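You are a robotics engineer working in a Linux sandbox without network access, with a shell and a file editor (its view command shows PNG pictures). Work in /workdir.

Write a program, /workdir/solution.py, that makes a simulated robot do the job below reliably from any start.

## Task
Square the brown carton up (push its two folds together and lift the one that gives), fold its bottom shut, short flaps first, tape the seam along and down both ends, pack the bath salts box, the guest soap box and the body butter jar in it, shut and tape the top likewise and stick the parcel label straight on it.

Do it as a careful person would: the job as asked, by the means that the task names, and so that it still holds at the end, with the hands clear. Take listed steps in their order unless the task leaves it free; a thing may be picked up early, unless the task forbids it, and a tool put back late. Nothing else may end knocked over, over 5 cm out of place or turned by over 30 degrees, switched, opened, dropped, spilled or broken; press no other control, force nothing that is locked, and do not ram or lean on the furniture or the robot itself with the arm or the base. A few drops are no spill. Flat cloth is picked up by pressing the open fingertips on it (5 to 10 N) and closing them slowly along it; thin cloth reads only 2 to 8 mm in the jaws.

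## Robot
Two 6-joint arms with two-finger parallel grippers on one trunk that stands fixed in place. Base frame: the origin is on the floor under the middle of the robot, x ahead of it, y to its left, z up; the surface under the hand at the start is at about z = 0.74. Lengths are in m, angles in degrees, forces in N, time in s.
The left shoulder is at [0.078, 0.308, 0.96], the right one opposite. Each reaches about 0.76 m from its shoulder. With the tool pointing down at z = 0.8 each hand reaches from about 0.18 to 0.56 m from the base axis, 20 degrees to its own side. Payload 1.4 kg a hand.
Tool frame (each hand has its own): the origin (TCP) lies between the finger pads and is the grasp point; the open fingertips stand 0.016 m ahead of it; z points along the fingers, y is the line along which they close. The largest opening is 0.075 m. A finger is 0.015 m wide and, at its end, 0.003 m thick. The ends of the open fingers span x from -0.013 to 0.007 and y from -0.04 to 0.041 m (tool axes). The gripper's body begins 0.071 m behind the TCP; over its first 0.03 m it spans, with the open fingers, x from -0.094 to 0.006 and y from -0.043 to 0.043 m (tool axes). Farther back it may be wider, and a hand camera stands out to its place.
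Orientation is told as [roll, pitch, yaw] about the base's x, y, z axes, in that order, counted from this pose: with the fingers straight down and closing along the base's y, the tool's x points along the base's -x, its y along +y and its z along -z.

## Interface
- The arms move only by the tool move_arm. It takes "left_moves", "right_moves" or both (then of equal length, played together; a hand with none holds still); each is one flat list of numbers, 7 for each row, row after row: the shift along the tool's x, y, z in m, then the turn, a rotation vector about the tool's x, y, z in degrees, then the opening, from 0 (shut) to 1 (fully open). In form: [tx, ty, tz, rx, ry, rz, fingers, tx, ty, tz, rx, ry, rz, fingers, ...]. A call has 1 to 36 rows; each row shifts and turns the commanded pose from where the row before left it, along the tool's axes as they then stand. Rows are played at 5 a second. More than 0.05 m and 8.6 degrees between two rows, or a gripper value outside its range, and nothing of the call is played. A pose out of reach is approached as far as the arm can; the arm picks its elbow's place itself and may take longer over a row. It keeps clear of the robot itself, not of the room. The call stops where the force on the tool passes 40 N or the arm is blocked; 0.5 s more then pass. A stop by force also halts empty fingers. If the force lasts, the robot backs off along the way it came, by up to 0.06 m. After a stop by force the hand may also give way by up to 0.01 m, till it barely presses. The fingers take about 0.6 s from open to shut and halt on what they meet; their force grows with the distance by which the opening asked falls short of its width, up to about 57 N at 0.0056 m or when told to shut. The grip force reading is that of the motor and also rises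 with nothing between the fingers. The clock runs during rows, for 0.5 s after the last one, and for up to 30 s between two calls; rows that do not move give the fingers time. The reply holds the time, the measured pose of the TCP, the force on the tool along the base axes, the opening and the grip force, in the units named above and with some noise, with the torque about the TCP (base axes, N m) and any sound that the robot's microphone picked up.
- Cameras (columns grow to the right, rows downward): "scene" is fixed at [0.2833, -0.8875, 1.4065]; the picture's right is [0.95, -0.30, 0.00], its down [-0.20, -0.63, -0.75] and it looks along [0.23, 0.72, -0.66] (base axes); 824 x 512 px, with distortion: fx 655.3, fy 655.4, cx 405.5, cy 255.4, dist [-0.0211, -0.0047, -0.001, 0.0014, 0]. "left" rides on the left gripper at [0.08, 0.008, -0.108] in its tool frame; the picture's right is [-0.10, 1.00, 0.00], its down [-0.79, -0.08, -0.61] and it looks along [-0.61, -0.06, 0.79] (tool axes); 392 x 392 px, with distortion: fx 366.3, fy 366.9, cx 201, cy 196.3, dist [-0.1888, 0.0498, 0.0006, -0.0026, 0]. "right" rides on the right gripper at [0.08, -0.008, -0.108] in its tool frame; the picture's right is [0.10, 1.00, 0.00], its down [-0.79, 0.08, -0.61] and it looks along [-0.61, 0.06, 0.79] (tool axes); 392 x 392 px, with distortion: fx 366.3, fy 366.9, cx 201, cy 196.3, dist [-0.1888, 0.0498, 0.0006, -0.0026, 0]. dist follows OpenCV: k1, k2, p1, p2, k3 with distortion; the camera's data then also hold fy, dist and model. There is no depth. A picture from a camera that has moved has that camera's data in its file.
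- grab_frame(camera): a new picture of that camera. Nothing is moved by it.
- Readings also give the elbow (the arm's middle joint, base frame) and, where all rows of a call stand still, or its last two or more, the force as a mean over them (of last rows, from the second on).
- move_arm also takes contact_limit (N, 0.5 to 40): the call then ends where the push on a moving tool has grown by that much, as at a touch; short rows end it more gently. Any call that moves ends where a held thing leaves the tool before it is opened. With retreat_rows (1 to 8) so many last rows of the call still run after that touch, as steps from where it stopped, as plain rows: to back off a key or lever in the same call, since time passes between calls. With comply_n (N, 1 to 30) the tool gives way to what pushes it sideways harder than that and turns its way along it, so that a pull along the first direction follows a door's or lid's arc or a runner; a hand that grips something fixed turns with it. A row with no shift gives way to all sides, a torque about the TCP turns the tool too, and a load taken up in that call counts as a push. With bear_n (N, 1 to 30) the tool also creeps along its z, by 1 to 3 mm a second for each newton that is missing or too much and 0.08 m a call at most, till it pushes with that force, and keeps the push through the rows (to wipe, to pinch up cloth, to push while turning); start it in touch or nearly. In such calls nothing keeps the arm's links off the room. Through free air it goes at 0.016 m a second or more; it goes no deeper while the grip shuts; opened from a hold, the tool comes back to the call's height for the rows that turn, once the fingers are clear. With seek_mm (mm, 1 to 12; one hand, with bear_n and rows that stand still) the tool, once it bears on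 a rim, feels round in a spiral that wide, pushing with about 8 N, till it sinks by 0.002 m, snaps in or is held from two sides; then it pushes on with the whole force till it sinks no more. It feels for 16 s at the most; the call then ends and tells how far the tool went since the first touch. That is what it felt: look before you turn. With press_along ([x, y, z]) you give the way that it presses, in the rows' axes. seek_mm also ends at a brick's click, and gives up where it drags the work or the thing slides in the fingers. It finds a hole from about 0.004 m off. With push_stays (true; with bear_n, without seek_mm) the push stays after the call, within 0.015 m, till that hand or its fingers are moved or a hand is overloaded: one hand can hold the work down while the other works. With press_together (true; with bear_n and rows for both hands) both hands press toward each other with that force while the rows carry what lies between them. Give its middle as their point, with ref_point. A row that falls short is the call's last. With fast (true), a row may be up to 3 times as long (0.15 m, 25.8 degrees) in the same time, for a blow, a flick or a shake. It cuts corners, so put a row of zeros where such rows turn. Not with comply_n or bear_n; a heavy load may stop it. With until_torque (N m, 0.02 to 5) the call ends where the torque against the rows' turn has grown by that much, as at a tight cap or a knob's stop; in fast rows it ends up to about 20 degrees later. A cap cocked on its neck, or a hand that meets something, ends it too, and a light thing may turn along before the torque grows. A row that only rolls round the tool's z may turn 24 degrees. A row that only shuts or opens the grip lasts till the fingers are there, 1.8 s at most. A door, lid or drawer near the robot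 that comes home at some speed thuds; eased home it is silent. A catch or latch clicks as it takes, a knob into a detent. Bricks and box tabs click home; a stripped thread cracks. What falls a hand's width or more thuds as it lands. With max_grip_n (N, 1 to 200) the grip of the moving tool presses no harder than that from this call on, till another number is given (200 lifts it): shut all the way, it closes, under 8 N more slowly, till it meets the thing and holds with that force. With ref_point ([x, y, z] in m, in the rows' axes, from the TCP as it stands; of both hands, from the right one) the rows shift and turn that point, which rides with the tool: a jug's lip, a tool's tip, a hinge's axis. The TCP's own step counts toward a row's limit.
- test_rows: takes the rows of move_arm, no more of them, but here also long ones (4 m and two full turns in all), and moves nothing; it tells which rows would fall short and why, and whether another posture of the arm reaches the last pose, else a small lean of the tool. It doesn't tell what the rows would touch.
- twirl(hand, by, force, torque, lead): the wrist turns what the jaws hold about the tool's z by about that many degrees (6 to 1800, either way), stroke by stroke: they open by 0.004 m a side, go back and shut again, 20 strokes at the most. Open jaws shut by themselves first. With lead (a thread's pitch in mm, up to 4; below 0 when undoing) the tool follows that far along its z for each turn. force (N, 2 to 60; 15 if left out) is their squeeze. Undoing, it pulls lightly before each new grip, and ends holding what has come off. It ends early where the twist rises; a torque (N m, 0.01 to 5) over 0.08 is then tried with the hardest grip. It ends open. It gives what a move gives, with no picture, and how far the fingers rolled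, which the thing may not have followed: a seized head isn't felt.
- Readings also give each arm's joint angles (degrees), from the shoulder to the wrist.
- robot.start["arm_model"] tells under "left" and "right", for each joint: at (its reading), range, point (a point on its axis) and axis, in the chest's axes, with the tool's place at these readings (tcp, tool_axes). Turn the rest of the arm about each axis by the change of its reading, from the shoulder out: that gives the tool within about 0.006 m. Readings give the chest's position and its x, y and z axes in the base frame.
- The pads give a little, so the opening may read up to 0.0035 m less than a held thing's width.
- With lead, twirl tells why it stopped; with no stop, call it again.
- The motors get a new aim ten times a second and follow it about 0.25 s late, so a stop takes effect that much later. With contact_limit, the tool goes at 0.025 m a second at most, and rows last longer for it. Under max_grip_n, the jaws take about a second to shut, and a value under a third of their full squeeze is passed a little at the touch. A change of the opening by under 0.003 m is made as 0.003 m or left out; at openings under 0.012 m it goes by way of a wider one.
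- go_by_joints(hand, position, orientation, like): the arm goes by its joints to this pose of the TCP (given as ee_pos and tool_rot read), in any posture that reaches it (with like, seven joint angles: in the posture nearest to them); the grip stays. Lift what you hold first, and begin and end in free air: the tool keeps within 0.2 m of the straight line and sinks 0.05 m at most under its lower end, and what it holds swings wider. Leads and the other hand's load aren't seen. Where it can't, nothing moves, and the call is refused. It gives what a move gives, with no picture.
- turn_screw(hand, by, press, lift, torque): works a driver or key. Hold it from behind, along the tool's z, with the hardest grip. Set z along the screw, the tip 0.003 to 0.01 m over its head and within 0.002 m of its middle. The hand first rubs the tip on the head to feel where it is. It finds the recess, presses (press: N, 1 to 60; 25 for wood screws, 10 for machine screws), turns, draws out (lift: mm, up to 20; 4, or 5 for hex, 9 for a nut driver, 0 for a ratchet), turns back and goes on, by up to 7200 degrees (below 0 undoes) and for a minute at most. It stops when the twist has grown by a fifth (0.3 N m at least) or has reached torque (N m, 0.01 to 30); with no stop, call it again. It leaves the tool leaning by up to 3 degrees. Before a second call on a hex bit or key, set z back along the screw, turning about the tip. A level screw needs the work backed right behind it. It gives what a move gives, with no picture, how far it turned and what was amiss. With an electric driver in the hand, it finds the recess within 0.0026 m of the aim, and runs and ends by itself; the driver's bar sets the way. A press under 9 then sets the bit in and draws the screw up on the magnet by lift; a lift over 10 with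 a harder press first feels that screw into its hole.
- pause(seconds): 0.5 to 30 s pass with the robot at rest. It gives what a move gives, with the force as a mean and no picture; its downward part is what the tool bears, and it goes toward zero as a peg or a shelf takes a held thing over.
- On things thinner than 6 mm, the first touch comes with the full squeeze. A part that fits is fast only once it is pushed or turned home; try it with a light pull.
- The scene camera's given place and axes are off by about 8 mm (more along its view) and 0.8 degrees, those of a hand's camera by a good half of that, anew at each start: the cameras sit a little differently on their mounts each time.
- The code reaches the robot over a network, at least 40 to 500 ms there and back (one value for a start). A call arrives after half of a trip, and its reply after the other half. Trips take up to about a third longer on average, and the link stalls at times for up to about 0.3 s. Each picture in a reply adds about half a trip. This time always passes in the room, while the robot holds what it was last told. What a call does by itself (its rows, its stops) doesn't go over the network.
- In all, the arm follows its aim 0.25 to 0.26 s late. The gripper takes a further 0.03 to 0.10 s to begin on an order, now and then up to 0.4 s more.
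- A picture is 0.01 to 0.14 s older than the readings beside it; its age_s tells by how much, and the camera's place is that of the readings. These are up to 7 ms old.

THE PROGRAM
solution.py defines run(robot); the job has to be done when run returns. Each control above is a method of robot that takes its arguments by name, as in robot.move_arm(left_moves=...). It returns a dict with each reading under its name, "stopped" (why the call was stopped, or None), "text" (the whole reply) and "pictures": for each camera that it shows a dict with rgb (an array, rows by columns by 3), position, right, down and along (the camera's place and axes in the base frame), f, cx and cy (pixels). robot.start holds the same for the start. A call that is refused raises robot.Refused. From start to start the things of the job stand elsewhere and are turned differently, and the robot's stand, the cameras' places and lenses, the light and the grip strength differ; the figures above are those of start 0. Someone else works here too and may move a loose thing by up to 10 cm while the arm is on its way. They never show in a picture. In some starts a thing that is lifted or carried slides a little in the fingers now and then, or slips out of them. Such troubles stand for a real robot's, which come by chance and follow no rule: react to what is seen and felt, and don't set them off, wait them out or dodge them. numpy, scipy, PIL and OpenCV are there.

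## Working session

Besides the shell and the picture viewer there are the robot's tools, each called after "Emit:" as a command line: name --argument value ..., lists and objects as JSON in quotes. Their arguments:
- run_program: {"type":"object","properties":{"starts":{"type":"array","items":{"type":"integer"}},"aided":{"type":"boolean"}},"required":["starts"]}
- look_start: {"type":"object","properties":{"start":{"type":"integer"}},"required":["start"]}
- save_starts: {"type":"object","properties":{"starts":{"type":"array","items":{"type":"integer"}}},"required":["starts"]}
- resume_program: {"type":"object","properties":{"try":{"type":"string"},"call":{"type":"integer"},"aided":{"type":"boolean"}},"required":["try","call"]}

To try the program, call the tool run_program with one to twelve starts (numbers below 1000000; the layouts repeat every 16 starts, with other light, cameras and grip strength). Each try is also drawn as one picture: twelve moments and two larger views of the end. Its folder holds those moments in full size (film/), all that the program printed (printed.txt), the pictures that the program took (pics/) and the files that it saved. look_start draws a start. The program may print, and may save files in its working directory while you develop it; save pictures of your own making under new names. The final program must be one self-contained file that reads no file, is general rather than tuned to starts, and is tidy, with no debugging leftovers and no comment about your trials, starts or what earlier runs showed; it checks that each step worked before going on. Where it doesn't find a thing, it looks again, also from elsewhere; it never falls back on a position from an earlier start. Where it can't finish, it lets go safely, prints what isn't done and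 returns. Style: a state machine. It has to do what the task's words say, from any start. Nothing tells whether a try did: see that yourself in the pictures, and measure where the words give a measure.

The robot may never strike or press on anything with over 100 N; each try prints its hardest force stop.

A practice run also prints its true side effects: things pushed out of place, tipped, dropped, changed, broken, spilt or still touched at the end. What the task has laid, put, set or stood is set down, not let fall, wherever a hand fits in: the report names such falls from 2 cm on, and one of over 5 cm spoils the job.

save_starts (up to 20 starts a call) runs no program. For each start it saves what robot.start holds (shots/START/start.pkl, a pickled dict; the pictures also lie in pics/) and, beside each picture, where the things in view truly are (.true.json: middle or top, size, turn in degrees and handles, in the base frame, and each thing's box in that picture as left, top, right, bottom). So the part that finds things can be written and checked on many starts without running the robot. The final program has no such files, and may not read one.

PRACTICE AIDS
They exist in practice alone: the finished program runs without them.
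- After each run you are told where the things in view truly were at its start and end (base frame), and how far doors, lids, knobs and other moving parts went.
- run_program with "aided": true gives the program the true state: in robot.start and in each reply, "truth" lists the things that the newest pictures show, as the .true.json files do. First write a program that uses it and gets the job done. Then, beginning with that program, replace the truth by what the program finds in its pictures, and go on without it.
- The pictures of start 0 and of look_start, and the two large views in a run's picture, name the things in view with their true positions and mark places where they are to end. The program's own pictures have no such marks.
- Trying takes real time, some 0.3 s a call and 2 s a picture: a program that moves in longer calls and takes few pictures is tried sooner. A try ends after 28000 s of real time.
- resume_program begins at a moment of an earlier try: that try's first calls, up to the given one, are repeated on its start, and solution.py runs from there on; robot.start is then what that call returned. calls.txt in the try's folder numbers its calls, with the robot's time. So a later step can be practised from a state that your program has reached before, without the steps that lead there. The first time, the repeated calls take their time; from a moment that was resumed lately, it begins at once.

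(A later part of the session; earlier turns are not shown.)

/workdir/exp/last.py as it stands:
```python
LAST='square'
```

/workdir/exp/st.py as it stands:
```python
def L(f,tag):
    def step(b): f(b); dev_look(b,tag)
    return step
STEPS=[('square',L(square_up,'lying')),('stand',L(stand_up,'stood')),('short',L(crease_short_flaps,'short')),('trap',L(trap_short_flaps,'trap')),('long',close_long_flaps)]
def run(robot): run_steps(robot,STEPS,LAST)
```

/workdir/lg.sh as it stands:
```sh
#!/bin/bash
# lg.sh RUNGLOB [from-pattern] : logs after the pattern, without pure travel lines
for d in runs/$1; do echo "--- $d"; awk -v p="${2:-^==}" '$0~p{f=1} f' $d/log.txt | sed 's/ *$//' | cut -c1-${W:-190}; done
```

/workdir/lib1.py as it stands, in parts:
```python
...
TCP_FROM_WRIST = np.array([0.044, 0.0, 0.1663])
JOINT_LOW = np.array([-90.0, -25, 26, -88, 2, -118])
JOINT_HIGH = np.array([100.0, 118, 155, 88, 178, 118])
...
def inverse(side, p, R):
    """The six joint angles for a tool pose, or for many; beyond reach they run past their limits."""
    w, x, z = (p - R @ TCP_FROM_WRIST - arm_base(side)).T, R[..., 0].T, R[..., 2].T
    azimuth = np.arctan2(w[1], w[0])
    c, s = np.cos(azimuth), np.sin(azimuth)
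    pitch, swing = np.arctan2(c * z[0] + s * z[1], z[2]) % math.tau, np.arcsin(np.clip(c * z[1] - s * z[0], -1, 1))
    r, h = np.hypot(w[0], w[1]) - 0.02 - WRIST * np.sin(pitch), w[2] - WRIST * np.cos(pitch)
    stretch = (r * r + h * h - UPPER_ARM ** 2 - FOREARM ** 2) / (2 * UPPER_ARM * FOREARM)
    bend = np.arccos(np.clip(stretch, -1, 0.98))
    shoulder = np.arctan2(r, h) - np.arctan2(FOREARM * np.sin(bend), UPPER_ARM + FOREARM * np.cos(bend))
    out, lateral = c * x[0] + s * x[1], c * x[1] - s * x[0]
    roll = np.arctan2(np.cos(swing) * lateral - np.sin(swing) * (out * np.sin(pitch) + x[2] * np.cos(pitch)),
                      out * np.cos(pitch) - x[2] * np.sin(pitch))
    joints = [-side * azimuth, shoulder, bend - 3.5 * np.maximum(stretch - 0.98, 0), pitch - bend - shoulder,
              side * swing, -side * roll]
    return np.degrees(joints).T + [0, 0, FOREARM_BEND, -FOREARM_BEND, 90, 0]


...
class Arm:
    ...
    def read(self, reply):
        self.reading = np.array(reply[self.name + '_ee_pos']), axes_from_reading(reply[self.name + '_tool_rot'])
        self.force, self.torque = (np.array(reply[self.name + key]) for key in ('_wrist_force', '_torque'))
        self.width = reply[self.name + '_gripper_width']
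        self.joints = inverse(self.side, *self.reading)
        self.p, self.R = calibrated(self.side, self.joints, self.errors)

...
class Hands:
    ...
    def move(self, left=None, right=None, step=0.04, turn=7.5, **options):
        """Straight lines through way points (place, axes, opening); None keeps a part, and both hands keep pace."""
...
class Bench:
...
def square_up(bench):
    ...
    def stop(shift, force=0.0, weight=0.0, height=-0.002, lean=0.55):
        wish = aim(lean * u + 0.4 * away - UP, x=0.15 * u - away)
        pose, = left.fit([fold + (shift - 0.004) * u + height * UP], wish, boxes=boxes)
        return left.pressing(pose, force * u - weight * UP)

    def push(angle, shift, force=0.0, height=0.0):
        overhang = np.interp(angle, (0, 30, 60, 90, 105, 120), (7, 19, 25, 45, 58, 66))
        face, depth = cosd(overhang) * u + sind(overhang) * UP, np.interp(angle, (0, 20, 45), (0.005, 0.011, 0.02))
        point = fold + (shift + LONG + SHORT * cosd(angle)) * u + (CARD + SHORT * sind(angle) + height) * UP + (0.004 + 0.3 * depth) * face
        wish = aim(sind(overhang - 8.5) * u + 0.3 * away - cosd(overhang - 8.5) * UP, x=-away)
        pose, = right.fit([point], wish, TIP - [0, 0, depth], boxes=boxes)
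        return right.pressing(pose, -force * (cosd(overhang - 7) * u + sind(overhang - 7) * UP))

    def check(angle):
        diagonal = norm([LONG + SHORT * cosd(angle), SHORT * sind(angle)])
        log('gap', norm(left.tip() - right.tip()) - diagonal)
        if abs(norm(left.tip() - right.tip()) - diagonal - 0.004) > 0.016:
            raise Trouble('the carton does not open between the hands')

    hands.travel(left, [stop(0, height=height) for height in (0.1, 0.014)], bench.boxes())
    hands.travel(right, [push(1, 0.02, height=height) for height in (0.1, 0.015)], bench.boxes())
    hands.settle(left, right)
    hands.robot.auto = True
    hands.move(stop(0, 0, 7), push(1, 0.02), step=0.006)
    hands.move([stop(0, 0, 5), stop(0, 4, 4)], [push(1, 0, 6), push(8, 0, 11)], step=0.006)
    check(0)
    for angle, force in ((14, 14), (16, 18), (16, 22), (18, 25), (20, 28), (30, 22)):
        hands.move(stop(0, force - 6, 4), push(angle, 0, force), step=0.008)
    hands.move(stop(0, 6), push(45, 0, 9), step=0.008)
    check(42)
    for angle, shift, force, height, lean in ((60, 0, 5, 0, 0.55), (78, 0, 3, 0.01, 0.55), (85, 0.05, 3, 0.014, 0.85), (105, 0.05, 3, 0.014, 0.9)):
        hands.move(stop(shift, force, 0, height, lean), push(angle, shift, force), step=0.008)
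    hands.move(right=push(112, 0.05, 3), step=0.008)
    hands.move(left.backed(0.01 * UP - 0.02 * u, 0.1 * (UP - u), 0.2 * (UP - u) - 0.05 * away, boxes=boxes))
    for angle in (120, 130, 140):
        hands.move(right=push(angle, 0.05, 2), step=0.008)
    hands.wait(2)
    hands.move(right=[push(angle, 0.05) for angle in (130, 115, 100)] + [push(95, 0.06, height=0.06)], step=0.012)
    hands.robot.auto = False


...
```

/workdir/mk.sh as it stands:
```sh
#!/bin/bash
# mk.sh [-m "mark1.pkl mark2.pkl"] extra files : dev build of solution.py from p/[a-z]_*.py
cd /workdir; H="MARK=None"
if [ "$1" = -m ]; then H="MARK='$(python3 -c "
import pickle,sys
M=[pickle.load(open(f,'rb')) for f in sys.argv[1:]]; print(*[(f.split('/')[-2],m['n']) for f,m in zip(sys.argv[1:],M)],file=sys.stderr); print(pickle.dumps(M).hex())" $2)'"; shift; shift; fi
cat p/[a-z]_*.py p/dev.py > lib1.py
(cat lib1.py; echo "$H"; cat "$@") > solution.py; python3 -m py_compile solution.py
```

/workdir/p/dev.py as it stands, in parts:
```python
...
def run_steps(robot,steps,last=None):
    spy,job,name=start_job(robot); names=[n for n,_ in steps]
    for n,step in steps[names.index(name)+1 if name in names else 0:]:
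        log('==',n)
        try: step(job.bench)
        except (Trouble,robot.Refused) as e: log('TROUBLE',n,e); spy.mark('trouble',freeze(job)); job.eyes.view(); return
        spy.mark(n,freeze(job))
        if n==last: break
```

```bash
cd /workdir && sed -i 's/np.clip(stretch, -1, 0.98)/np.clip(stretch, -1, 0.995)/; s/np.maximum(stretch - 0.98, 0)/np.maximum(stretch - 0.995, 0)/; s/JOINT_LOW = np.array(\[-90.0, -25, 26,/JOINT_LOW = np.array([-90.0, -25, 30,/' p/b_kinematics.py && sed -i '/hands.robot.auto/d' p/h_square.py && python3 - <<'E'
s=open('p/h_square.py').read()
s=s.replace("""    for angle, force in ((14, 14), (16, 18), (16, 22), (18, 25), (20, 28), (30, 22)):
        hands.move(stop(0, force - 6, 4), push(angle, 0, force), step=0.008)
    hands.move(stop(0, 6), push(45, 0, 9), step=0.008)
""","""    steps = ((14, 14), (16, 22), (20, 28), (20, 28), (30, 22))
    hands.move([stop(0, force - 6, 4) for _, force in steps] + [stop(0, 6)],
               [push(angle, 0, force) for angle, force in steps] + [push(45, 0, 9)], step=0.008)
""")
s=s.replace("""    for angle, shift, force, height, lean in ((60, 0, 5, 0, 0.55), (78, 0, 3, 0.01, 0.55), (85, 0.05, 3, 0.014, 0.85), (105, 0.05, 3, 0.014, 0.9)):
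        hands.move(stop(shift, force, 0, height, lean), push(angle, shift, force), step=0.008)
    hands.move(right=push(112, 0.05, 3), step=0.008)
""","""    steps = ((60, 0, 0, 0.55), (78, 0, 0.01, 0.55), (85, 0.05, 0.016, 0.85), (100, 0.05, 0.016, 0.9), (112, 0.05, 0.016, 0.9))
    hands.move([stop(shift, 3, 0, height, lean) for _, shift, height, lean in steps],
               [push(angle, shift, 3) for angle, shift, *_ in steps], step=0.008)
""")
s=s.replace("""    for angle in (120, 130, 140):
        hands.move(right=push(angle, 0.05, 2), step=0.008)
""","""    hands.move(right=[push(angle, 0.05, 2) for angle in (120, 130, 141)], step=0.008)
""")
open('p/h_square.py','w').write(s)
E
sed -i "s/LAST='square'/LAST='long'/" exp/last.py; ./mk.sh exp/st.py exp/last.py;  sed -i "s/raise Trouble('the carton does not open between the hands')/pass/" lib1.py; python3 exp/plan.py square_up,stand_up | sed 's/gap.*//' | grep -v '^ *[0-9]* *$'
```

```text
square_up
  2 #4lroom-2 #5lroom-2 
  5 #4lroom-2 #5lroom-2 
  6 #6rroom-4 
  9 #4lroom-4 #5lroom-3 
  11 #4lroom-1 #5lroom-1 
  13 #4lroom-4 #5lroom-4 
stand_up
  0 #5arms-2 #6arms-2 #7arms-2 grasp [  0. -30.   1.] (20,2,0,0,0,0,0,0,0,5,10,18,25) 35 3s
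  1 grasp [ 0. 45. -1.] (12,0,0,0,0,0,0,0,0,0,0,2,10) 22 4s
  2 grasp [0. 0. 1.] (18,8,0,0,0,0,0,0,0,0,2,10,18) 22 3s
  3 grasp [ 0.075 45.    -1.   ] (12,5,0,0,0,0,0,0,0,0,0,5,12) 27 3s
  4 grasp [ 0.075 45.    -1.   ] (10,2,0,0,0,0,0,0,0,0,0,0,5) 23 3s
  5 grasp [ -0.025 -15.      1.   ] (25,5,0,0,0,0,0,0,0,2,10,20,28) 39 3s
  6 grasp [-0.075  0.     1.   ] (50,25,10,0,0,0,0,0,0,0,5,15,22) 67 4s
  7 grasp [-0.075  0.     1.   ] (40,20,8,0,0,0,0,0,0,0,5,12,20) 56 3s
  8 grasp [ 0.05 45.   -1.  ] (10,0,0,0,0,0,0,0,0,0,0,5,12) 27 3s
  9 grasp [ 0.075 15.    -1.   ] (5,2,0,0,0,0,0,0,0,0,0,8,12) 24 3s
  10 grasp [ 0.05 45.   -1.  ] (15,10,2,0,0,0,0,0,0,0,0,0,2) 27 3s
  11 grasp [ 0.05 45.   -1.  ] (10,0,0,0,0,0,0,0,0,0,0,2,10) 25 3s
  12 grasp [ 0. 30. -1.] (8,2,0,0,0,0,0,0,0,0,0,5,10) 15 3s
  13 grasp [ 0. 15. -1.] (15,0,0,0,0,0,0,0,0,0,0,8,15) 22 3s
  14 grasp [ 0.025 45.    -1.   ] (12,0,0,0,0,0,0,0,0,0,0,5,12) 27 3s
  15 grasp [ 0.025 45.    -1.   ] (12,0,0,0,0,0,0,0,0,0,0,5,12) 27 3s
```

```bash
cd /workdir && sed -i "s/        log('==',n)/        log('==',n); spy.auto=n in AUTO/" p/dev.py && echo "LAST='long'; AUTO=('stand','short','trap','long')" > exp/last.py && ./mk.sh exp/st.py exp/last.py
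```

```text
(no output)
```

Emit:
run_program --starts '[5,6,9]' --aided true

```text
start 5: the program ran to its end; ended at 223 s after 138 calls; force stops 1, the hardest at 49 N; side effects: pc carton right is still touched; pc carton back is still touched; pc carton left is still touched; pc carton right bottom is still touched; picture: runs/082_start5/film.png
truly, at the start (base frame, m): brown carton middle [0.511, -0.173, 0.742], turned -94.0 degrees; bath salts box middle [0.54, 0.1, 0.763], turned -90.0 degrees; brown carton inside top [0.466, -0.17, 0.828], turned -94.0 degrees; guest soap box middle [0.445, 0.142, 0.759], turned -90.0 degrees; body butter jar middle [0.445, 0.045, 0.764], turned -90.0 degrees; parcel label middle [0.684, 0.07, 0.815], turned -90.0 degrees; brown carton left bottom flap middle [0.424, -0.132, 0.749], turned to 0.0 degrees (shut 90.0, open 0.0); brown carton front bottom flap middle [0.417, -0.166, 0.742], turned to 0.0 degrees (shut 90.0, open 0.0); brown carton back bottom flap middle [0.406, -0.336, 0.752], turned to 0.0 degrees (shut 90.0, open 0.0); brown carton left wall middle [0.513, -0.138, 0.749], turned to 2.0 degrees (shut 90.0, open 0.0); brown carton right bottom flap middle [0.408, -0.371, 0.745], turned to -0.0 degrees (shut 90.0, open 0.0); brown carton back wall middle [0.5, -0.342, 0.752], turned to 178.0 degrees (shut 90.0, open 0.0); brown carton right wall middle [0.497, -0.377, 0.745], turned to 2.0 degrees (shut 90.0, open 0.0); brown carton left top flap middle [0.603, -0.144, 0.749], turned to 0.0 degrees (shut 90.0, open 0.0); brown carton front top flap middle [0.605, -0.179, 0.742], turned to 0.0 degrees (shut 90.0, open 0.0); toiletries tray middle [0.49, 0.1, 0.745], turned -90.0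 degrees
truly, at the end (base frame, m): brown carton middle [0.38, -0.1, 0.752], turned -90.0 degrees; bath salts box middle [0.54, 0.112, 0.763], turned -92.0 degrees; guest soap box middle [0.445, 0.142, 0.759], turned -90.0 degrees; parcel label middle [0.684, 0.07, 0.815], turned -90.0 degrees; brown carton left wall middle [0.364, 0.005, 0.836], turned to 78.5 degrees (shut 90.0, open 0.0); brown carton right wall middle [0.363, -0.239, 0.835], turned to 78.5 degrees (shut 90.0, open 0.0); brown carton right bottom flap middle [0.275, -0.238, 0.817], turned to 0.4 degrees (shut 90.0, open 0.0); brown carton back wall middle [0.347, -0.134, 0.919], turned to 101.5 degrees (shut 90.0, open 0.0); brown carton back bottom flap middle [0.255, -0.134, 0.901], turned to -0.7 degrees (shut 90.0, open 0.0); brown carton left top flap middle [0.453, 0.006, 0.854], turned to -2.6 degrees (shut 90.0, open 0.0); brown carton right top flap middle [0.434, -0.274, 0.841], turned to -55.9 degrees (shut 90.0, open 0.0); brown carton back top flap middle [0.44, -0.135, 0.937], turned to 0.0 degrees (shut 90.0, open 0.0); brown carton front bottom flap middle [0.288, -0.1, 0.734], turned to 1.2 degrees (shut 90.0, open 0.0); brown carton front top flap middle [0.465, -0.101, 0.786], turned to 24.2 degrees (shut 90.0, open 0.0); toiletries tray middle [0.49, 0.1, 0.745], turned -90.0 degrees; label feeder middle [0.71, 0.07, 0.777], turned -90.0 degrees
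truly, parts that move: brown carton left bottom flap turns from 90 (shut) to 0 (open) degrees: 0 at the start, 0 to 0 on the way, -0 at the end; brown carton front bottom flap turns from 90 (shut) to 0 (open) degrees: 0 at the start, 0 to 1.2 on the way, 1.2 at the end; brown carton back bottom flap turns from 90 (shut) to 0 (open) degrees: 0 at the start, -10.4 to 0 on the way, -0.7 at the end; brown carton left wall turns from 90 (shut) to 0 (open) degrees: 2 at the start, 2 to 135 on the way, 78.5 at the end; brown carton right bottom flap turns from 90 (shut) to 0 (open) degrees: -0 at the start, -6.7 to 1.2 on the way, 0.4 at the end; brown carton back wall turns from 90 (shut) to 0 (open) degrees: 178 at the start, 45 to 178 on the way, 101.5 at the end; brown carton right wall turns from 90 (shut) to 0 (open) degrees: 2 at the start, 2 to 135 on the way, 78.5 at the end; brown carton left top flap turns from 90 (shut) to 0 (open) degrees: 0 at the start, -6.5 to 0 on the way, -2.6 at the end

start 6: the program ran to its end; ended at 226 s after 111 calls; force stops 0; side effects: pc carton back bottom is still touched; picture: runs/082_start6/film.png
truly, at the start (base frame, m): brown carton middle [0.374, -0.185, 0.742], turned -92.0 degrees; bath salts box middle [0.44, 0.097, 0.763], turned -87.0 degrees; brown carton inside top [0.33, -0.183, 0.828], turned -92.0 degrees; guest soap box middle [0.343, 0.133, 0.759], turned -87.0 degrees; body butter jar middle [0.349, 0.036, 0.764], turned -87.0 degrees; parcel label middle [0.562, 0.106, 0.815], turned -91.0 degrees; brown carton left wall middle [0.375, -0.15, 0.749], turned to 2.0 degrees (shut 90.0, open 0.0); brown carton left bottom flap middle [0.285, -0.147, 0.749], turned to 0.0 degrees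 (shut 90.0, open 0.0); brown carton front bottom flap middle [0.28, -0.182, 0.742], turned to 0.0 degrees (shut 90.0, open 0.0); toiletries tray middle [0.39, 0.094, 0.745], turned -87.0 degrees; brown carton left top flap middle [0.465, -0.152, 0.749], turned to 0.0 degrees (shut 90.0, open 0.0); brown carton front top flap middle [0.468, -0.187, 0.742], turned to 0.0 degrees (shut 90.0, open 0.0); brown carton back wall middle [0.369, -0.355, 0.752], turned to 178.0 degrees (shut 90.0, open 0.0); brown carton back bottom flap middle [0.276, -0.352, 0.752], turned to 0.0 degrees (shut 90.0, open 0.0); brown carton right wall middle [0.369, -0.39, 0.745], turned to 2.0 degrees (shut 90.0, open 0.0); brown carton back top flap middle [0.463, -0.357, 0.752], turned to 0.0 degrees (shut 90.0, open 0.0)
truly, at the end (base frame, m): brown carton middle [0.385, -0.229, 0.743], turned -93.0 degrees; bath salts box middle [0.44, 0.097, 0.763], turned -87.0 degrees; guest soap box middle [0.343, 0.133, 0.759], turned -87.0 degrees; body butter jar middle [0.349, 0.036, 0.764], turned -87.0 degrees; parcel label middle [0.562, 0.106, 0.815], turned -91.0 degrees; brown carton back bottom flap middle [0.294, -0.237, 0.92], turned to -2.7 degrees (shut 90.0, open 0.0); brown carton left bottom flap middle [0.303, -0.109, 0.832], turned to -0.0 degrees (shut 90.0, open 0.0); brown carton back wall middle [0.387, -0.242, 0.917], turned to 94.3 degrees (shut 90.0, open 0.0); brown carton left wall middle [0.393, -0.114, 0.83], turned to 85.7 degrees (shut 90.0, open 0.0); brown carton front bottom flap middle [0.291, -0.224, 0.746], turned to 0.7 degrees (shut 90.0, open 0.0); brown carton right bottom flap middle [0.29, -0.352, 0.831], turned to -0.0 degrees (shut 90.0, open 0.0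); brown carton back top flap middle [0.481, -0.247, 0.915], turned to -0.0 degrees (shut 90.0, open 0.0); brown carton left top flap middle [0.482, -0.119, 0.829], turned to -0.0 degrees (shut 90.0, open 0.0); brown carton right wall middle [0.38, -0.357, 0.83], turned to 85.7 degrees (shut 90.0, open 0.0); brown carton front top flap middle [0.479, -0.234, 0.742], turned to 0.5 degrees (shut 90.0, open 0.0); brown carton right top flap middle [0.469, -0.362, 0.828], turned to -0.0 degrees (shut 90.0, open 0.0)
truly, parts that move: brown carton left wall turns from 90 (shut) to 0 (open) degrees: 2 at the start, 2 to 135 on the way, 85.7 at the end; brown carton left bottom flap turns from 90 (shut) to 0 (open) degrees: 0 at the start, 0 to 0 on the way, -0 at the end; brown carton front bottom flap turns from 90 (shut) to 0 (open) degrees: 0 at the start, 0 to 0.7 on the way, 0.7 at the end; brown carton left top flap turns from 90 (shut) to 0 (open) degrees: 0 at the start, 0 to 0 on the way, -0 at the end; brown carton front top flap turns from 90 (shut) to 0 (open) degrees: 0 at the start, 0 to 0.5 on the way, 0.5 at the end; brown carton back wall turns from 90 (shut) to 0 (open) degrees: 178 at the start, 45 to 178 on the way, 94.3 at the end; brown carton back bottom flap turns from 90 (shut) to 0 (open) degrees: 0 at the start, -2.7 to 0 on the way, -2.7 at the end; brown carton right wall turns from 90 (shut) to 0 (open) degrees: 2 at the start, 2 to 135 on the way, 85.7 at the end

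start 9: the program ran to its end; ended at 183 s after 90 calls; force stops 1, the hardest at 40 N; side effects: pc carton is still touched; pc carton back is still touched; picture: runs/082_start9/film.png
truly, at the start (base frame, m): brown carton middle [0.407, -0.266, 0.742], turned -83.0 degrees; bath salts box middle [0.49, 0.0, 0.763], turned -90.0 degrees; brown carton inside top [0.363, -0.272, 0.828], turned -83.0 degrees; guest soap box middle [0.395, 0.042, 0.759], turned -90.0 degrees; body butter jar middle [0.395, -0.055, 0.764], turned -90.0 degrees; parcel label middle [0.618, 0.006, 0.815], turned -109.0 degrees; brown carton left bottom flap middle [0.314, -0.243, 0.749], turned to 0.0 degrees (shut 90.0, open 0.0); brown carton front bottom flap middle [0.314, -0.278, 0.742], turned to 0.0 degrees (shut 90.0, open 0.0); brown carton left wall middle [0.403, -0.232, 0.749], turned to 2.0 degrees (shut 90.0, open 0.0); brown carton back bottom flap middle [0.335, -0.447, 0.752], turned to 0.0 degrees (shut 90.0, open 0.0); brown carton left top flap middle [0.492, -0.221, 0.749], turned to 0.0 degrees (shut 90.0, open 0.0); brown carton front top flap middle [0.5, -0.255, 0.742], turned to 0.0 degrees (shut 90.0, open 0.0); brown carton back wall middle [0.428, -0.435, 0.752], turned to 178.0 degrees (shut 90.0, open 0.0); brown carton right bottom flap middle [0.343, -0.481, 0.745], turned to -0.0 degrees (shut 90.0, open 0.0); brown carton back top flap middle [0.521, -0.423, 0.752], turned to 0.0 degrees (shut 90.0, open 0.0); toiletries tray middle [0.44, 0.0, 0.745], turned -90.0 degrees
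truly, at the end (base frame, m): brown carton middle [0.411, -0.258, 0.747], turned -83.0 degrees; bath salts box middle [0.49, 0.0, 0.763], turned -90.0 degrees; brown carton inside top [0.366, -0.26, 0.833], turned -83.0 degrees; guest soap box middle [0.395, 0.042, 0.759], turned -90.0 degrees; body butter jar middle [0.395, -0.055, 0.764], turned -90.0 degrees; parcel label middle [0.618, 0.006, 0.815], turned -109.0 degrees; brown carton right wall middle [0.435, -0.461, 0.764], turned to 6.3 degrees (shut 90.0, open 0.0); brown carton left wall middle [0.406, -0.222, 0.758], turned to 6.3 degrees (shut 90.0, open 0.0); blue tape gun middle [0.467, -0.641, 0.769], turned 17.0 degrees; brown carton left bottom flap middle [0.317, -0.233, 0.758], turned to -0.0 degrees (shut 90.0, open 0.0); brown carton right bottom flap middle [0.346, -0.471, 0.764], turned to -0.0 degrees (shut 90.0, open 0.0); brown carton back wall middle [0.431, -0.425, 0.776], turned to 173.7 degrees (shut 90.0, open 0.0); brown carton back bottom flap middle [0.337, -0.436, 0.776], turned to -0.0 degrees (shut 90.0, open 0.0); brown carton front bottom flap middle [0.317, -0.269, 0.747], turned to 0.1 degrees (shut 90.0, open 0.0); brown carton left top flap middle [0.495, -0.211, 0.758], turned to 0.0 degrees (shut 90.0, open 0.0); toiletries tray middle [0.44, 0.0, 0.745], turned -90.0 degrees
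truly, parts that move: brown carton left bottom flap turns from 90 (shut) to 0 (open) degrees: 0 at the start, 0 to 0 on the way, -0 at the end; brown carton front bottom flap turns from 90 (shut) to 0 (open) degrees: 0 at the start, 0 to 0.1 on the way, 0.1 at the end; brown carton left wall turns from 90 (shut) to 0 (open) degrees: 2 at the start, 2 to 6.4 on the way, 6.3 at the end; brown carton back bottom flap turns from 90 (shut) to 0 (open) degrees: 0 at the start, 0 to 0 on the way, -0 at the end; brown carton left top flap turns from 90 (shut) to 0 (open) degrees: 0 at the start, 0 to 0 on the way, 0 at the end; brown carton front top flap turns from 90 (shut) to 0 (open) degrees: 0 at the start, 0 to 0 on the way, 0 at the end; brown carton back wall turns from 90 (shut) to 0 (open) degrees: 178 at the start, 173.6 to 178 on the way, 173.7 at the end; brown carton right bottom flap turns from 90 (shut) to 0 (open) degrees: -0 at the start, -0 to -0 on the way, -0 at the end
```

```bash
cd /workdir && ./lg.sh "082_start5" ; ./lg.sh "082_start[69]" "LOOK" | grep -v '^#'
```

```text
--- runs/082_start5
== square
#83 L(494,-27,756)e(-5,3,2)f(-2,1,2)w0 lie(513,-163,-93,2)(0,0,0,0)
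#84 R(477,-465,758)e(-3,5,0)f(-1,-1,1)w0 lie(513,-163,-93,2)(0,0,0,0)
#86 L(499,-30,754)e(0,1,0)f(-8,3,4)w0 R(478,-468,755)e(-3,1,-3)f(5,-2,-1)w0 lie(513,-163,-93,2)(0,0,0,0)
#87 L(497,-28,736)e(6,-8,10)f(-4,4,11)w0 R(479,-469,745)e(-2,1,2)f(0,1,3)w0 lie(513,-163,-93,2)(0,0,0,0)
#88 L(496,-31,738)e(2,5,1)f(0,8,10)w0 R(481,-437,758)e(5,-23,-2)f(1,-8,-3)w0 lie(516,-151,-94,2)(0,0,0,0)
gap -0.00319020979018253
#89 L(497,-31,739)e(-2,16,-8)f(-6,10,4)w0 R(489,-404,845)e(3,-22,2)f(4,-9,0)w0 lie(518,-152,-93,38)(0,0,0,0)
gap 0.0039301173149411395
#90 L(495,-79,753)e(-1,7,-8)f(-6,5,2)w0 R(496,-284,907)e(1,-8,15)f(-6,-3,6)w0 lie(517,-200,-92,110)(0,0,0,0)
#91 L(464,124,951)e(9,0,-1)f(1,-1,-3)w0 lie(516,-201,-92,107)(0,0,0,0)
#92 R(499,-220,863)e(1,-11,17)f(-7,-8,7)w0 lie(518,-207,-92,135)(0,0,0,0)
#94 R(494,-341,966)e(3,-2,-1)f(7,3,1)w0 lie(518,-208,-92,86)(0,0,0,0)
#96 R(417,-149,1011)e(-2,0,-2)f(2,0,-1)w75 lie(518,-208,-92,85)(0,0,0,0)
#97 L(478,21,1073)e(-1,0,-2)f(-5,2,1)w75 lie(518,-208,-92,85)(0,0,0,0)
LOOK lying lie(518,-208,-92,85)(0,0,0,0)
MARK square 101
== stand
grasp [ 0.075 45.    -1.   ] (20,0,0,0,0,0,0,0,0,0,0,2,10) 42
#103 R(364,-279,914)e(-2,1,2)f(0,-1,4)w53 lie(518,-208,-92,85)(0,0,0,0)
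#106 R(366,-280,911)e(-1,0,0)f(0,-1,1)w53 lie(518,-208,-92,85)(0,0,0,0)
#108 R(409,-280,910)e(-2,2,-2)f(-3,0,2)w53 lie(528,-206,-89,85)(0,0,0,0)
#110 R(425,-267,969)e(1,0,-3)f(1,1,-6)w3 up(534,-202,-87,45)(-8,0,0,0)
#112 R(563,-200,1034)e(15,14,51)f(2,2,15)w3 legs(548,-117,-82,82)(0,1,0,0)
#115 R(557,-209,1000)e(9,5,18)f(8,-3,12)w3 up(532,-115,-88,73)(0,-98,0,-6)
#117 R(537,-220,970)e(-9,-4,-9)f(-6,2,4)w37 up(524,-113,-88,72)(0,-7,0,-4)
#119 R(529,-225,1014)e(-7,-4,-20)f(8,-3,2)w37 legs(522,-134,-90,71)(0,-2,0,0)
#122 R(399,-85,1111)e(-3,0,-1)f(4,1,4)w75 lie(381,-94,-89,79)(0,-1,-1,0)
#124 L(483,23,1088)e(0,-1,3)f(-9,-2,-2)w75 lie(381,-94,-89,79)(0,-1,-1,0)
LOOK stood lie(381,-94,-89,79)(0,-1,-1,0)
MARK stand 128
== short
#130 L(322,16,899)e(-7,2,3)f(0,1,2)w45 lie(381,-94,-89,79)(1,-1,-1,0)
#132 R(325,-234,904)e(-8,3,8)f(-1,-6,11)w45 lie(381,-94,-89,80)(1,-1,-1,0)
#135 L(326,18,895)e(-3,3,0)f(-1,5,5)w45 R(326,-232,902)e(-8,4,7)f(-6,-9,17)w45 lie(381,-94,-89,80)(1,-1,-1,0)
#137 L(308,19,891)e(-21,72,74)f(4,-2,2)w45 R(306,-228,904)e(-26,-83,96)f(-4,-2,4)w46 lie(381,-94,-89,78)(1,0,-1,0) stopped in row 6 (right hand): F at 49 N
TROUBLE short stopped in row 6 (right hand): the force on the tool passed its limit at 49 N (the readings are from after the stop); the commanded pose is now the measured one
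MARK trouble 137
--- runs/082_start6
LOOK lying lie(382,-231,-92,86)(0,0,0,0)
MARK square 101
== stand
grasp [-0.075  0.     1.   ] (48,20,5,0,0,0,0,0,0,0,8,15,22) 64
TROUBLE stand stopped in row 3 (right hand): the held thing left the tool; the commanded pose is now the measured one
MARK trouble 110
--- runs/082_start9
```

```bash
cd /workdir && ls && ls p exp && cat mk.sh && cat p/c_motion.py
```

```text
__pycache__
b.sh
crop.py
dry.py
dry1.py
exp
last.sh
lg.sh
lib0.py
lib1.py
mk.sh
mont.py
p
pics
runs
shots
solution.py
src
start0
tools.py
v
exp:
a.py
br.py
br2.py
cal.py
cal2.py
cal3.py
cal4.py
cal5.py
cal6.py
cal7.py
cal8.py
calib21.pkl
calib3.pkl
calib40.pkl
calib5.pkl
calib8.pkl
col1.py
cr.py
cross.py
dbg.py
e1.py
e2.py
e3.py
e4.py
f1.py
fing.py
flip.py
fold.py
g1.py
g2.py
g3.py
g4.py
gun.py
ik1.py
ik2.py
je.py
k1.py
k2.py
last.py
lay.py
off.py
over.py
plan.py
q1.py
q2.py
q3.py
s1.py
s2.py
s3.py
s4.py
s5.py
s6.py
s7.py
sp1.py
spin.py
sq.py
st.py
sv.py
sv2.py
sv3.py
sv4.py
sv5.py
t1.py
t2.py
t3.py
t4.py
t5.py
t6.py
tp1.py
tp2.py
tp3.py
tp4.py
tp5.py
turn.py
util.py
x1.py
x2.py

p:
a_geometry.py
b_kinematics.py
c_motion.py
d_vision.py
dev.py
e_things.py
f_eyes.py
g_survey.py
h_square.py
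i_flaps.py
z_job.py
#!/bin/bash
# mk.sh [-m "mark1.pkl mark2.pkl"] extra files : dev build of solution.py from p/[a-z]_*.py
cd /workdir; H="MARK=None"
if [ "$1" = -m ]; then H="MARK='$(python3 -c "
import pickle,sys
M=[pickle.load(open(f,'rb')) for f in sys.argv[1:]]; print(*[(f.split('/')[-2],m['n']) for f,m in zip(sys.argv[1:],M)],file=sys.stderr); print(pickle.dumps(M).hex())" $2)'"; shift; shift; fi
cat p/[a-z]_*.py p/dev.py > lib1.py
(cat lib1.py; echo "$H"; cat "$@") > solution.py; python3 -m py_compile solution.py
# ---------------------------------------------------------------- moving

PARKED = np.array([-15.0, 8, 85, 75, 90, 0])


class Trouble(Exception):
    """A step did not go as it should."""


class Stopped(Trouble):
    """The robot ended a move by itself."""


def axes_from_reading(angles):
    return Rotation.from_euler('xyz', angles, degrees=True).as_matrix() @ DOWN


def raised(pose, height):
    return (pose[0] + height * UP, *pose[1:])


class Arm:
    def __init__(self, side, reply):
        self.side, self.name = side, 'left' if side == LEFT else 'right'
        self.load, self.idle = np.zeros((0, 4)), True
        self.errors, self.trim = np.zeros(ARM_ERRORS), np.zeros(6)
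        self.read(reply)
        self.opening = min(self.width / 0.075, 1.0)
        self.restart()

    def read(self, reply):
        self.reading = np.array(reply[self.name + '_ee_pos']), axes_from_reading(reply[self.name + '_tool_rot'])
        self.force, self.torque = (np.array(reply[self.name + key]) for key in ('_wrist_force', '_torque'))
        self.width = reply[self.name + '_gripper_width']
        self.joints = inverse(self.side, *self.reading)
        self.p, self.R = calibrated(self.side, self.joints, self.errors)

    def restart(self):
        self.command, self.trim = self.reading, np.zeros(6)
        self.goal = (self.p, self.R, self.opening)

    def correct(self, errors):
        self.errors = errors
        self.p, self.R = calibrated(self.side, self.joints, errors)
        self.goal = (*calibrated(self.side, inverse(self.side, *self.command) - self.trim, errors), self.opening)

    def joints_for(self, p, R):
        """The joint readings at which the tool truly has this pose."""
        R = R @ rot(-0.4 * self.errors[-3:])
        joints = inverse(self.side, p - R @ (0.005 * self.errors[-6:-3]), R)
        return joints - self.errors[:-6] @ bending(self.side, joints)

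    def command_for(self, p, R):
        places, axes, _ = forward(self.side, self.joints_for(p, R) + self.trim)
        return places[0], axes[0]

    def shape(self, opening=None):
        return np.vstack([hand_balls(self.opening if opening is None else opening), self.load])

    def balls(self, pose=None):
        p, R, opening = pose or (self.p, self.R, self.opening)
        return arm_balls(self.side, inverse(self.side, p, R), self.shape(opening))

    def tip(self, offset=TIP):
        return self.p + self.R @ offset

    def lacks(self, p, R, hand, boxes, other=None, gap=0.012):
        """By how much each joint and each part of the arm comes too near to its limit; 2 counts as a degree or 4 mm."""
        joints = inverse(self.side, p, R)
        room = clearance(self.side, joints, hand, boxes, other)
        return np.concatenate([2 * np.maximum(4 - slack(joints - 2 * self.errors[:6]), 0).ravel(),
                               500 * np.maximum(gap - room, 0).ravel()])

    def can(self, p, R, opening, boxes, other=None, gap=0.01):
        """Which of many poses are in reach and clear."""
        p, R = np.broadcast_arrays(p[..., None], R)
        joints = inverse(self.side, p[..., 0].reshape(-1, 3), R.reshape(-1, 3, 3))
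        fine = slack(joints - 2 * self.errors[:6]).min(1) > 4
        if fine.any():
            hand = np.vstack([hand_balls(opening, tips=False), self.load])
            fine[fine] = clearance(self.side, joints[fine], hand, boxes, other).min(1) > gap
        return fine.reshape(R.shape[:-2])

    def backed(self, *shifts, boxes=(), opening=None):
        """Poses with the fingertips shifted from where they are, the hand leaning as far as its reach needs."""
        return self.fit([self.tip() + shift for shift in shifts], self.R, TIP, self.opening if opening is None else opening, boxes)

    def pressing(self, pose, force, at=TIP):
        """What to ask of the soft joints for the hand to have this pose while its point `at` pushes with this force."""
        joints = inverse(self.side, *pose[:2])
        places, axes, _ = forward(self.side, joints + np.degrees(1e-3 * np.eye(7, 6, -1)))
        work = (places + axes @ at) @ force
        places, axes, _ = forward(self.side, joints + np.degrees(1e3 * (work[1:] - work[0]) / JOINT_STIFFNESS))
        return places[0], axes[0], pose[2]

    def fit(self, points, wishes, offset=TIP, opening=0.0, boxes=(), weight=1.0, other=None, gap=0.012):
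        """Poses, in reach and clear, that have the hand's point `offset` at the points and are nearest to the wished axes."""
        hand, poses, turn = np.vstack([hand_balls(opening, tips=False), self.load]), [], np.zeros(3)
        for point, wish in zip(points, np.broadcast_to(wishes, (len(points), 3, 3))):
            def cost(x):
                R = wish @ rot(x)
                return np.concatenate([0.1 * x * weight, self.lacks(point - R @ offset, R, hand, boxes, other, gap)])

            turn = least_squares(cost, turn, x_scale=10, max_nfev=40, ftol=1e-3).x
            poses.append((point - wish @ rot(turn) @ offset, wish @ rot(turn), opening))
        return poses


class Hands:
    def __init__(self, robot):
        self.robot = robot
        self.left, self.right = Arm(LEFT, robot.start), Arm(RIGHT, robot.start)
        self.heard = ''

    def other(self, arm):
        return self.right if arm is self.left else self.left

    def take(self, reply):
        for arm in (self.left, self.right):
            if arm.name + '_ee_pos' in reply:
                arm.read(reply)
        self.heard += ' '.join(line for line in reply['text'].split('\n') if 'heard' in line)
        return reply

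    def wait(self, seconds):
        self.take(self.robot.pause(seconds=seconds))

    def move(self, left=None, right=None, step=0.04, turn=7.5, **options):
        """Straight lines through way points (place, axes, opening); None keeps a part, and both hands keep pace."""
        ways = {arm: way if isinstance(way, list) else [way]
                for arm, way in ((self.left, left), (self.right, right)) if way is not None}
        poses = {arm: [arm.goal] for arm in ways}
        for points in zip(*ways.values()):
            legs = []
            for arm, point in zip(ways, points):
                last = poses[arm][-1]
                p, R, opening = (old if new is None else new for old, new in zip(last, (*point, None, None)))
                legs.append((last, p - last[0], rotvec(last[1].T @ R), opening))
            count = max(1, *(math.ceil(max(norm(shift) / step, norm(spin) / turn)) for _, shift, spin, _ in legs))
            for arm, (last, shift, spin, opening) in zip(ways, legs):
                poses[arm] += [(last[0] + shift * i / count, last[1] @ rot(spin * i / count), opening)
                               for i in range(1, count + 1)]
        for first in range(1, len(poses[arm]), 30):
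            self.play({arm: poses[arm][first:first + 30] for arm in ways}, options)

    def play(self, poses, options):
        moves = {}
        for arm, rows in poses.items():
            moves[arm.name + '_moves'] = flat = []
            arm.idle = False
            for p, R, opening in rows:
                (p0, R0), (p1, R1) = arm.command, arm.command_for(p, R)
                shift, spin = R0.T @ (p1 - p0), rotvec(R0.T @ R1)
                shift, spin = shift / max(1, norm(shift) / 0.0495), spin / max(1, norm(spin) / 8.5)
                flat += [float(x) for x in (*shift, *spin, opening)]
                arm.command, arm.goal, arm.opening = (p0 + R0 @ shift, R0 @ rot(spin)), (p, R, opening), opening
        reply = self.take(self.robot.move_arm(**moves, **options))
        if reply['stopped'] or 'out of reach' in reply['text']:
            for arm in poses:
                arm.restart()
            raise Stopped(reply['stopped']) if reply['stopped'] else Trouble('a pose was out of reach')

    def go(self, arm, way, **options):
        self.move(**{arm.name: way}, **options)

    def route(self, arm, pose, boxes):
        """Way points to the pose through free air."""
        p, R, opening = pose
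        joints = inverse(arm.side, *arm.goal[:2])
        knots, hit = plan_route(arm.side, joints, inverse(arm.side, p, R), arm.shape(max(opening, arm.opening)), boxes,
                                self.other(arm).balls())
        if hit > 0.008:
            raise Trouble('no clear way for the ' + arm.name + ' arm')
        places, axes, _ = forward(arm.side, np.vstack([np.linspace(a, b, 40) for a, b in zip([joints, *knots], knots)]))
        way, last = [], 0
        for i in range(1, len(places) - 1):
            if norm(places[i + 1] - places[last]) > 0.04 or (axes[i + 1] * axes[last]).sum() < 1 + 2 * cosd(7.5):
                way.append((places[i], axes[i], opening))
                last = i
        return way + [pose]

    def travel(self, arm, way, boxes):
        """Through free air to the first pose of the way, and straight on to the others; an idle arm makes room."""
        other, arm.trim = self.other(arm), np.zeros(6)
        if other.idle and min(arm_gap(arm.balls(pose), other.balls()).min() for pose in way) < 0.04:
            self.park(other, boxes)
        self.go(arm, self.route(arm, way[0], boxes) + way[1:])

    def park(self, arm, boxes):
        places, axes, _ = forward(arm.side, PARKED)
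        if norm(places[0] - arm.p) > 0.04:
            arm.trim = np.zeros(6)
            self.go(arm, self.route(arm, (places[0], axes[0], arm.opening), boxes))
        arm.idle = True

    def settle(self, *arms):
        """Make up for what the soft joints stay behind their command."""
        self.wait(0.5)
        for arm in arms:
            arm.trim = arm.trim + np.clip(arm.joints_for(*arm.goal[:2]) - arm.joints, -4, 4)
        self.move(**{arm.name: [arm.goal] * 2 for arm in arms})
```

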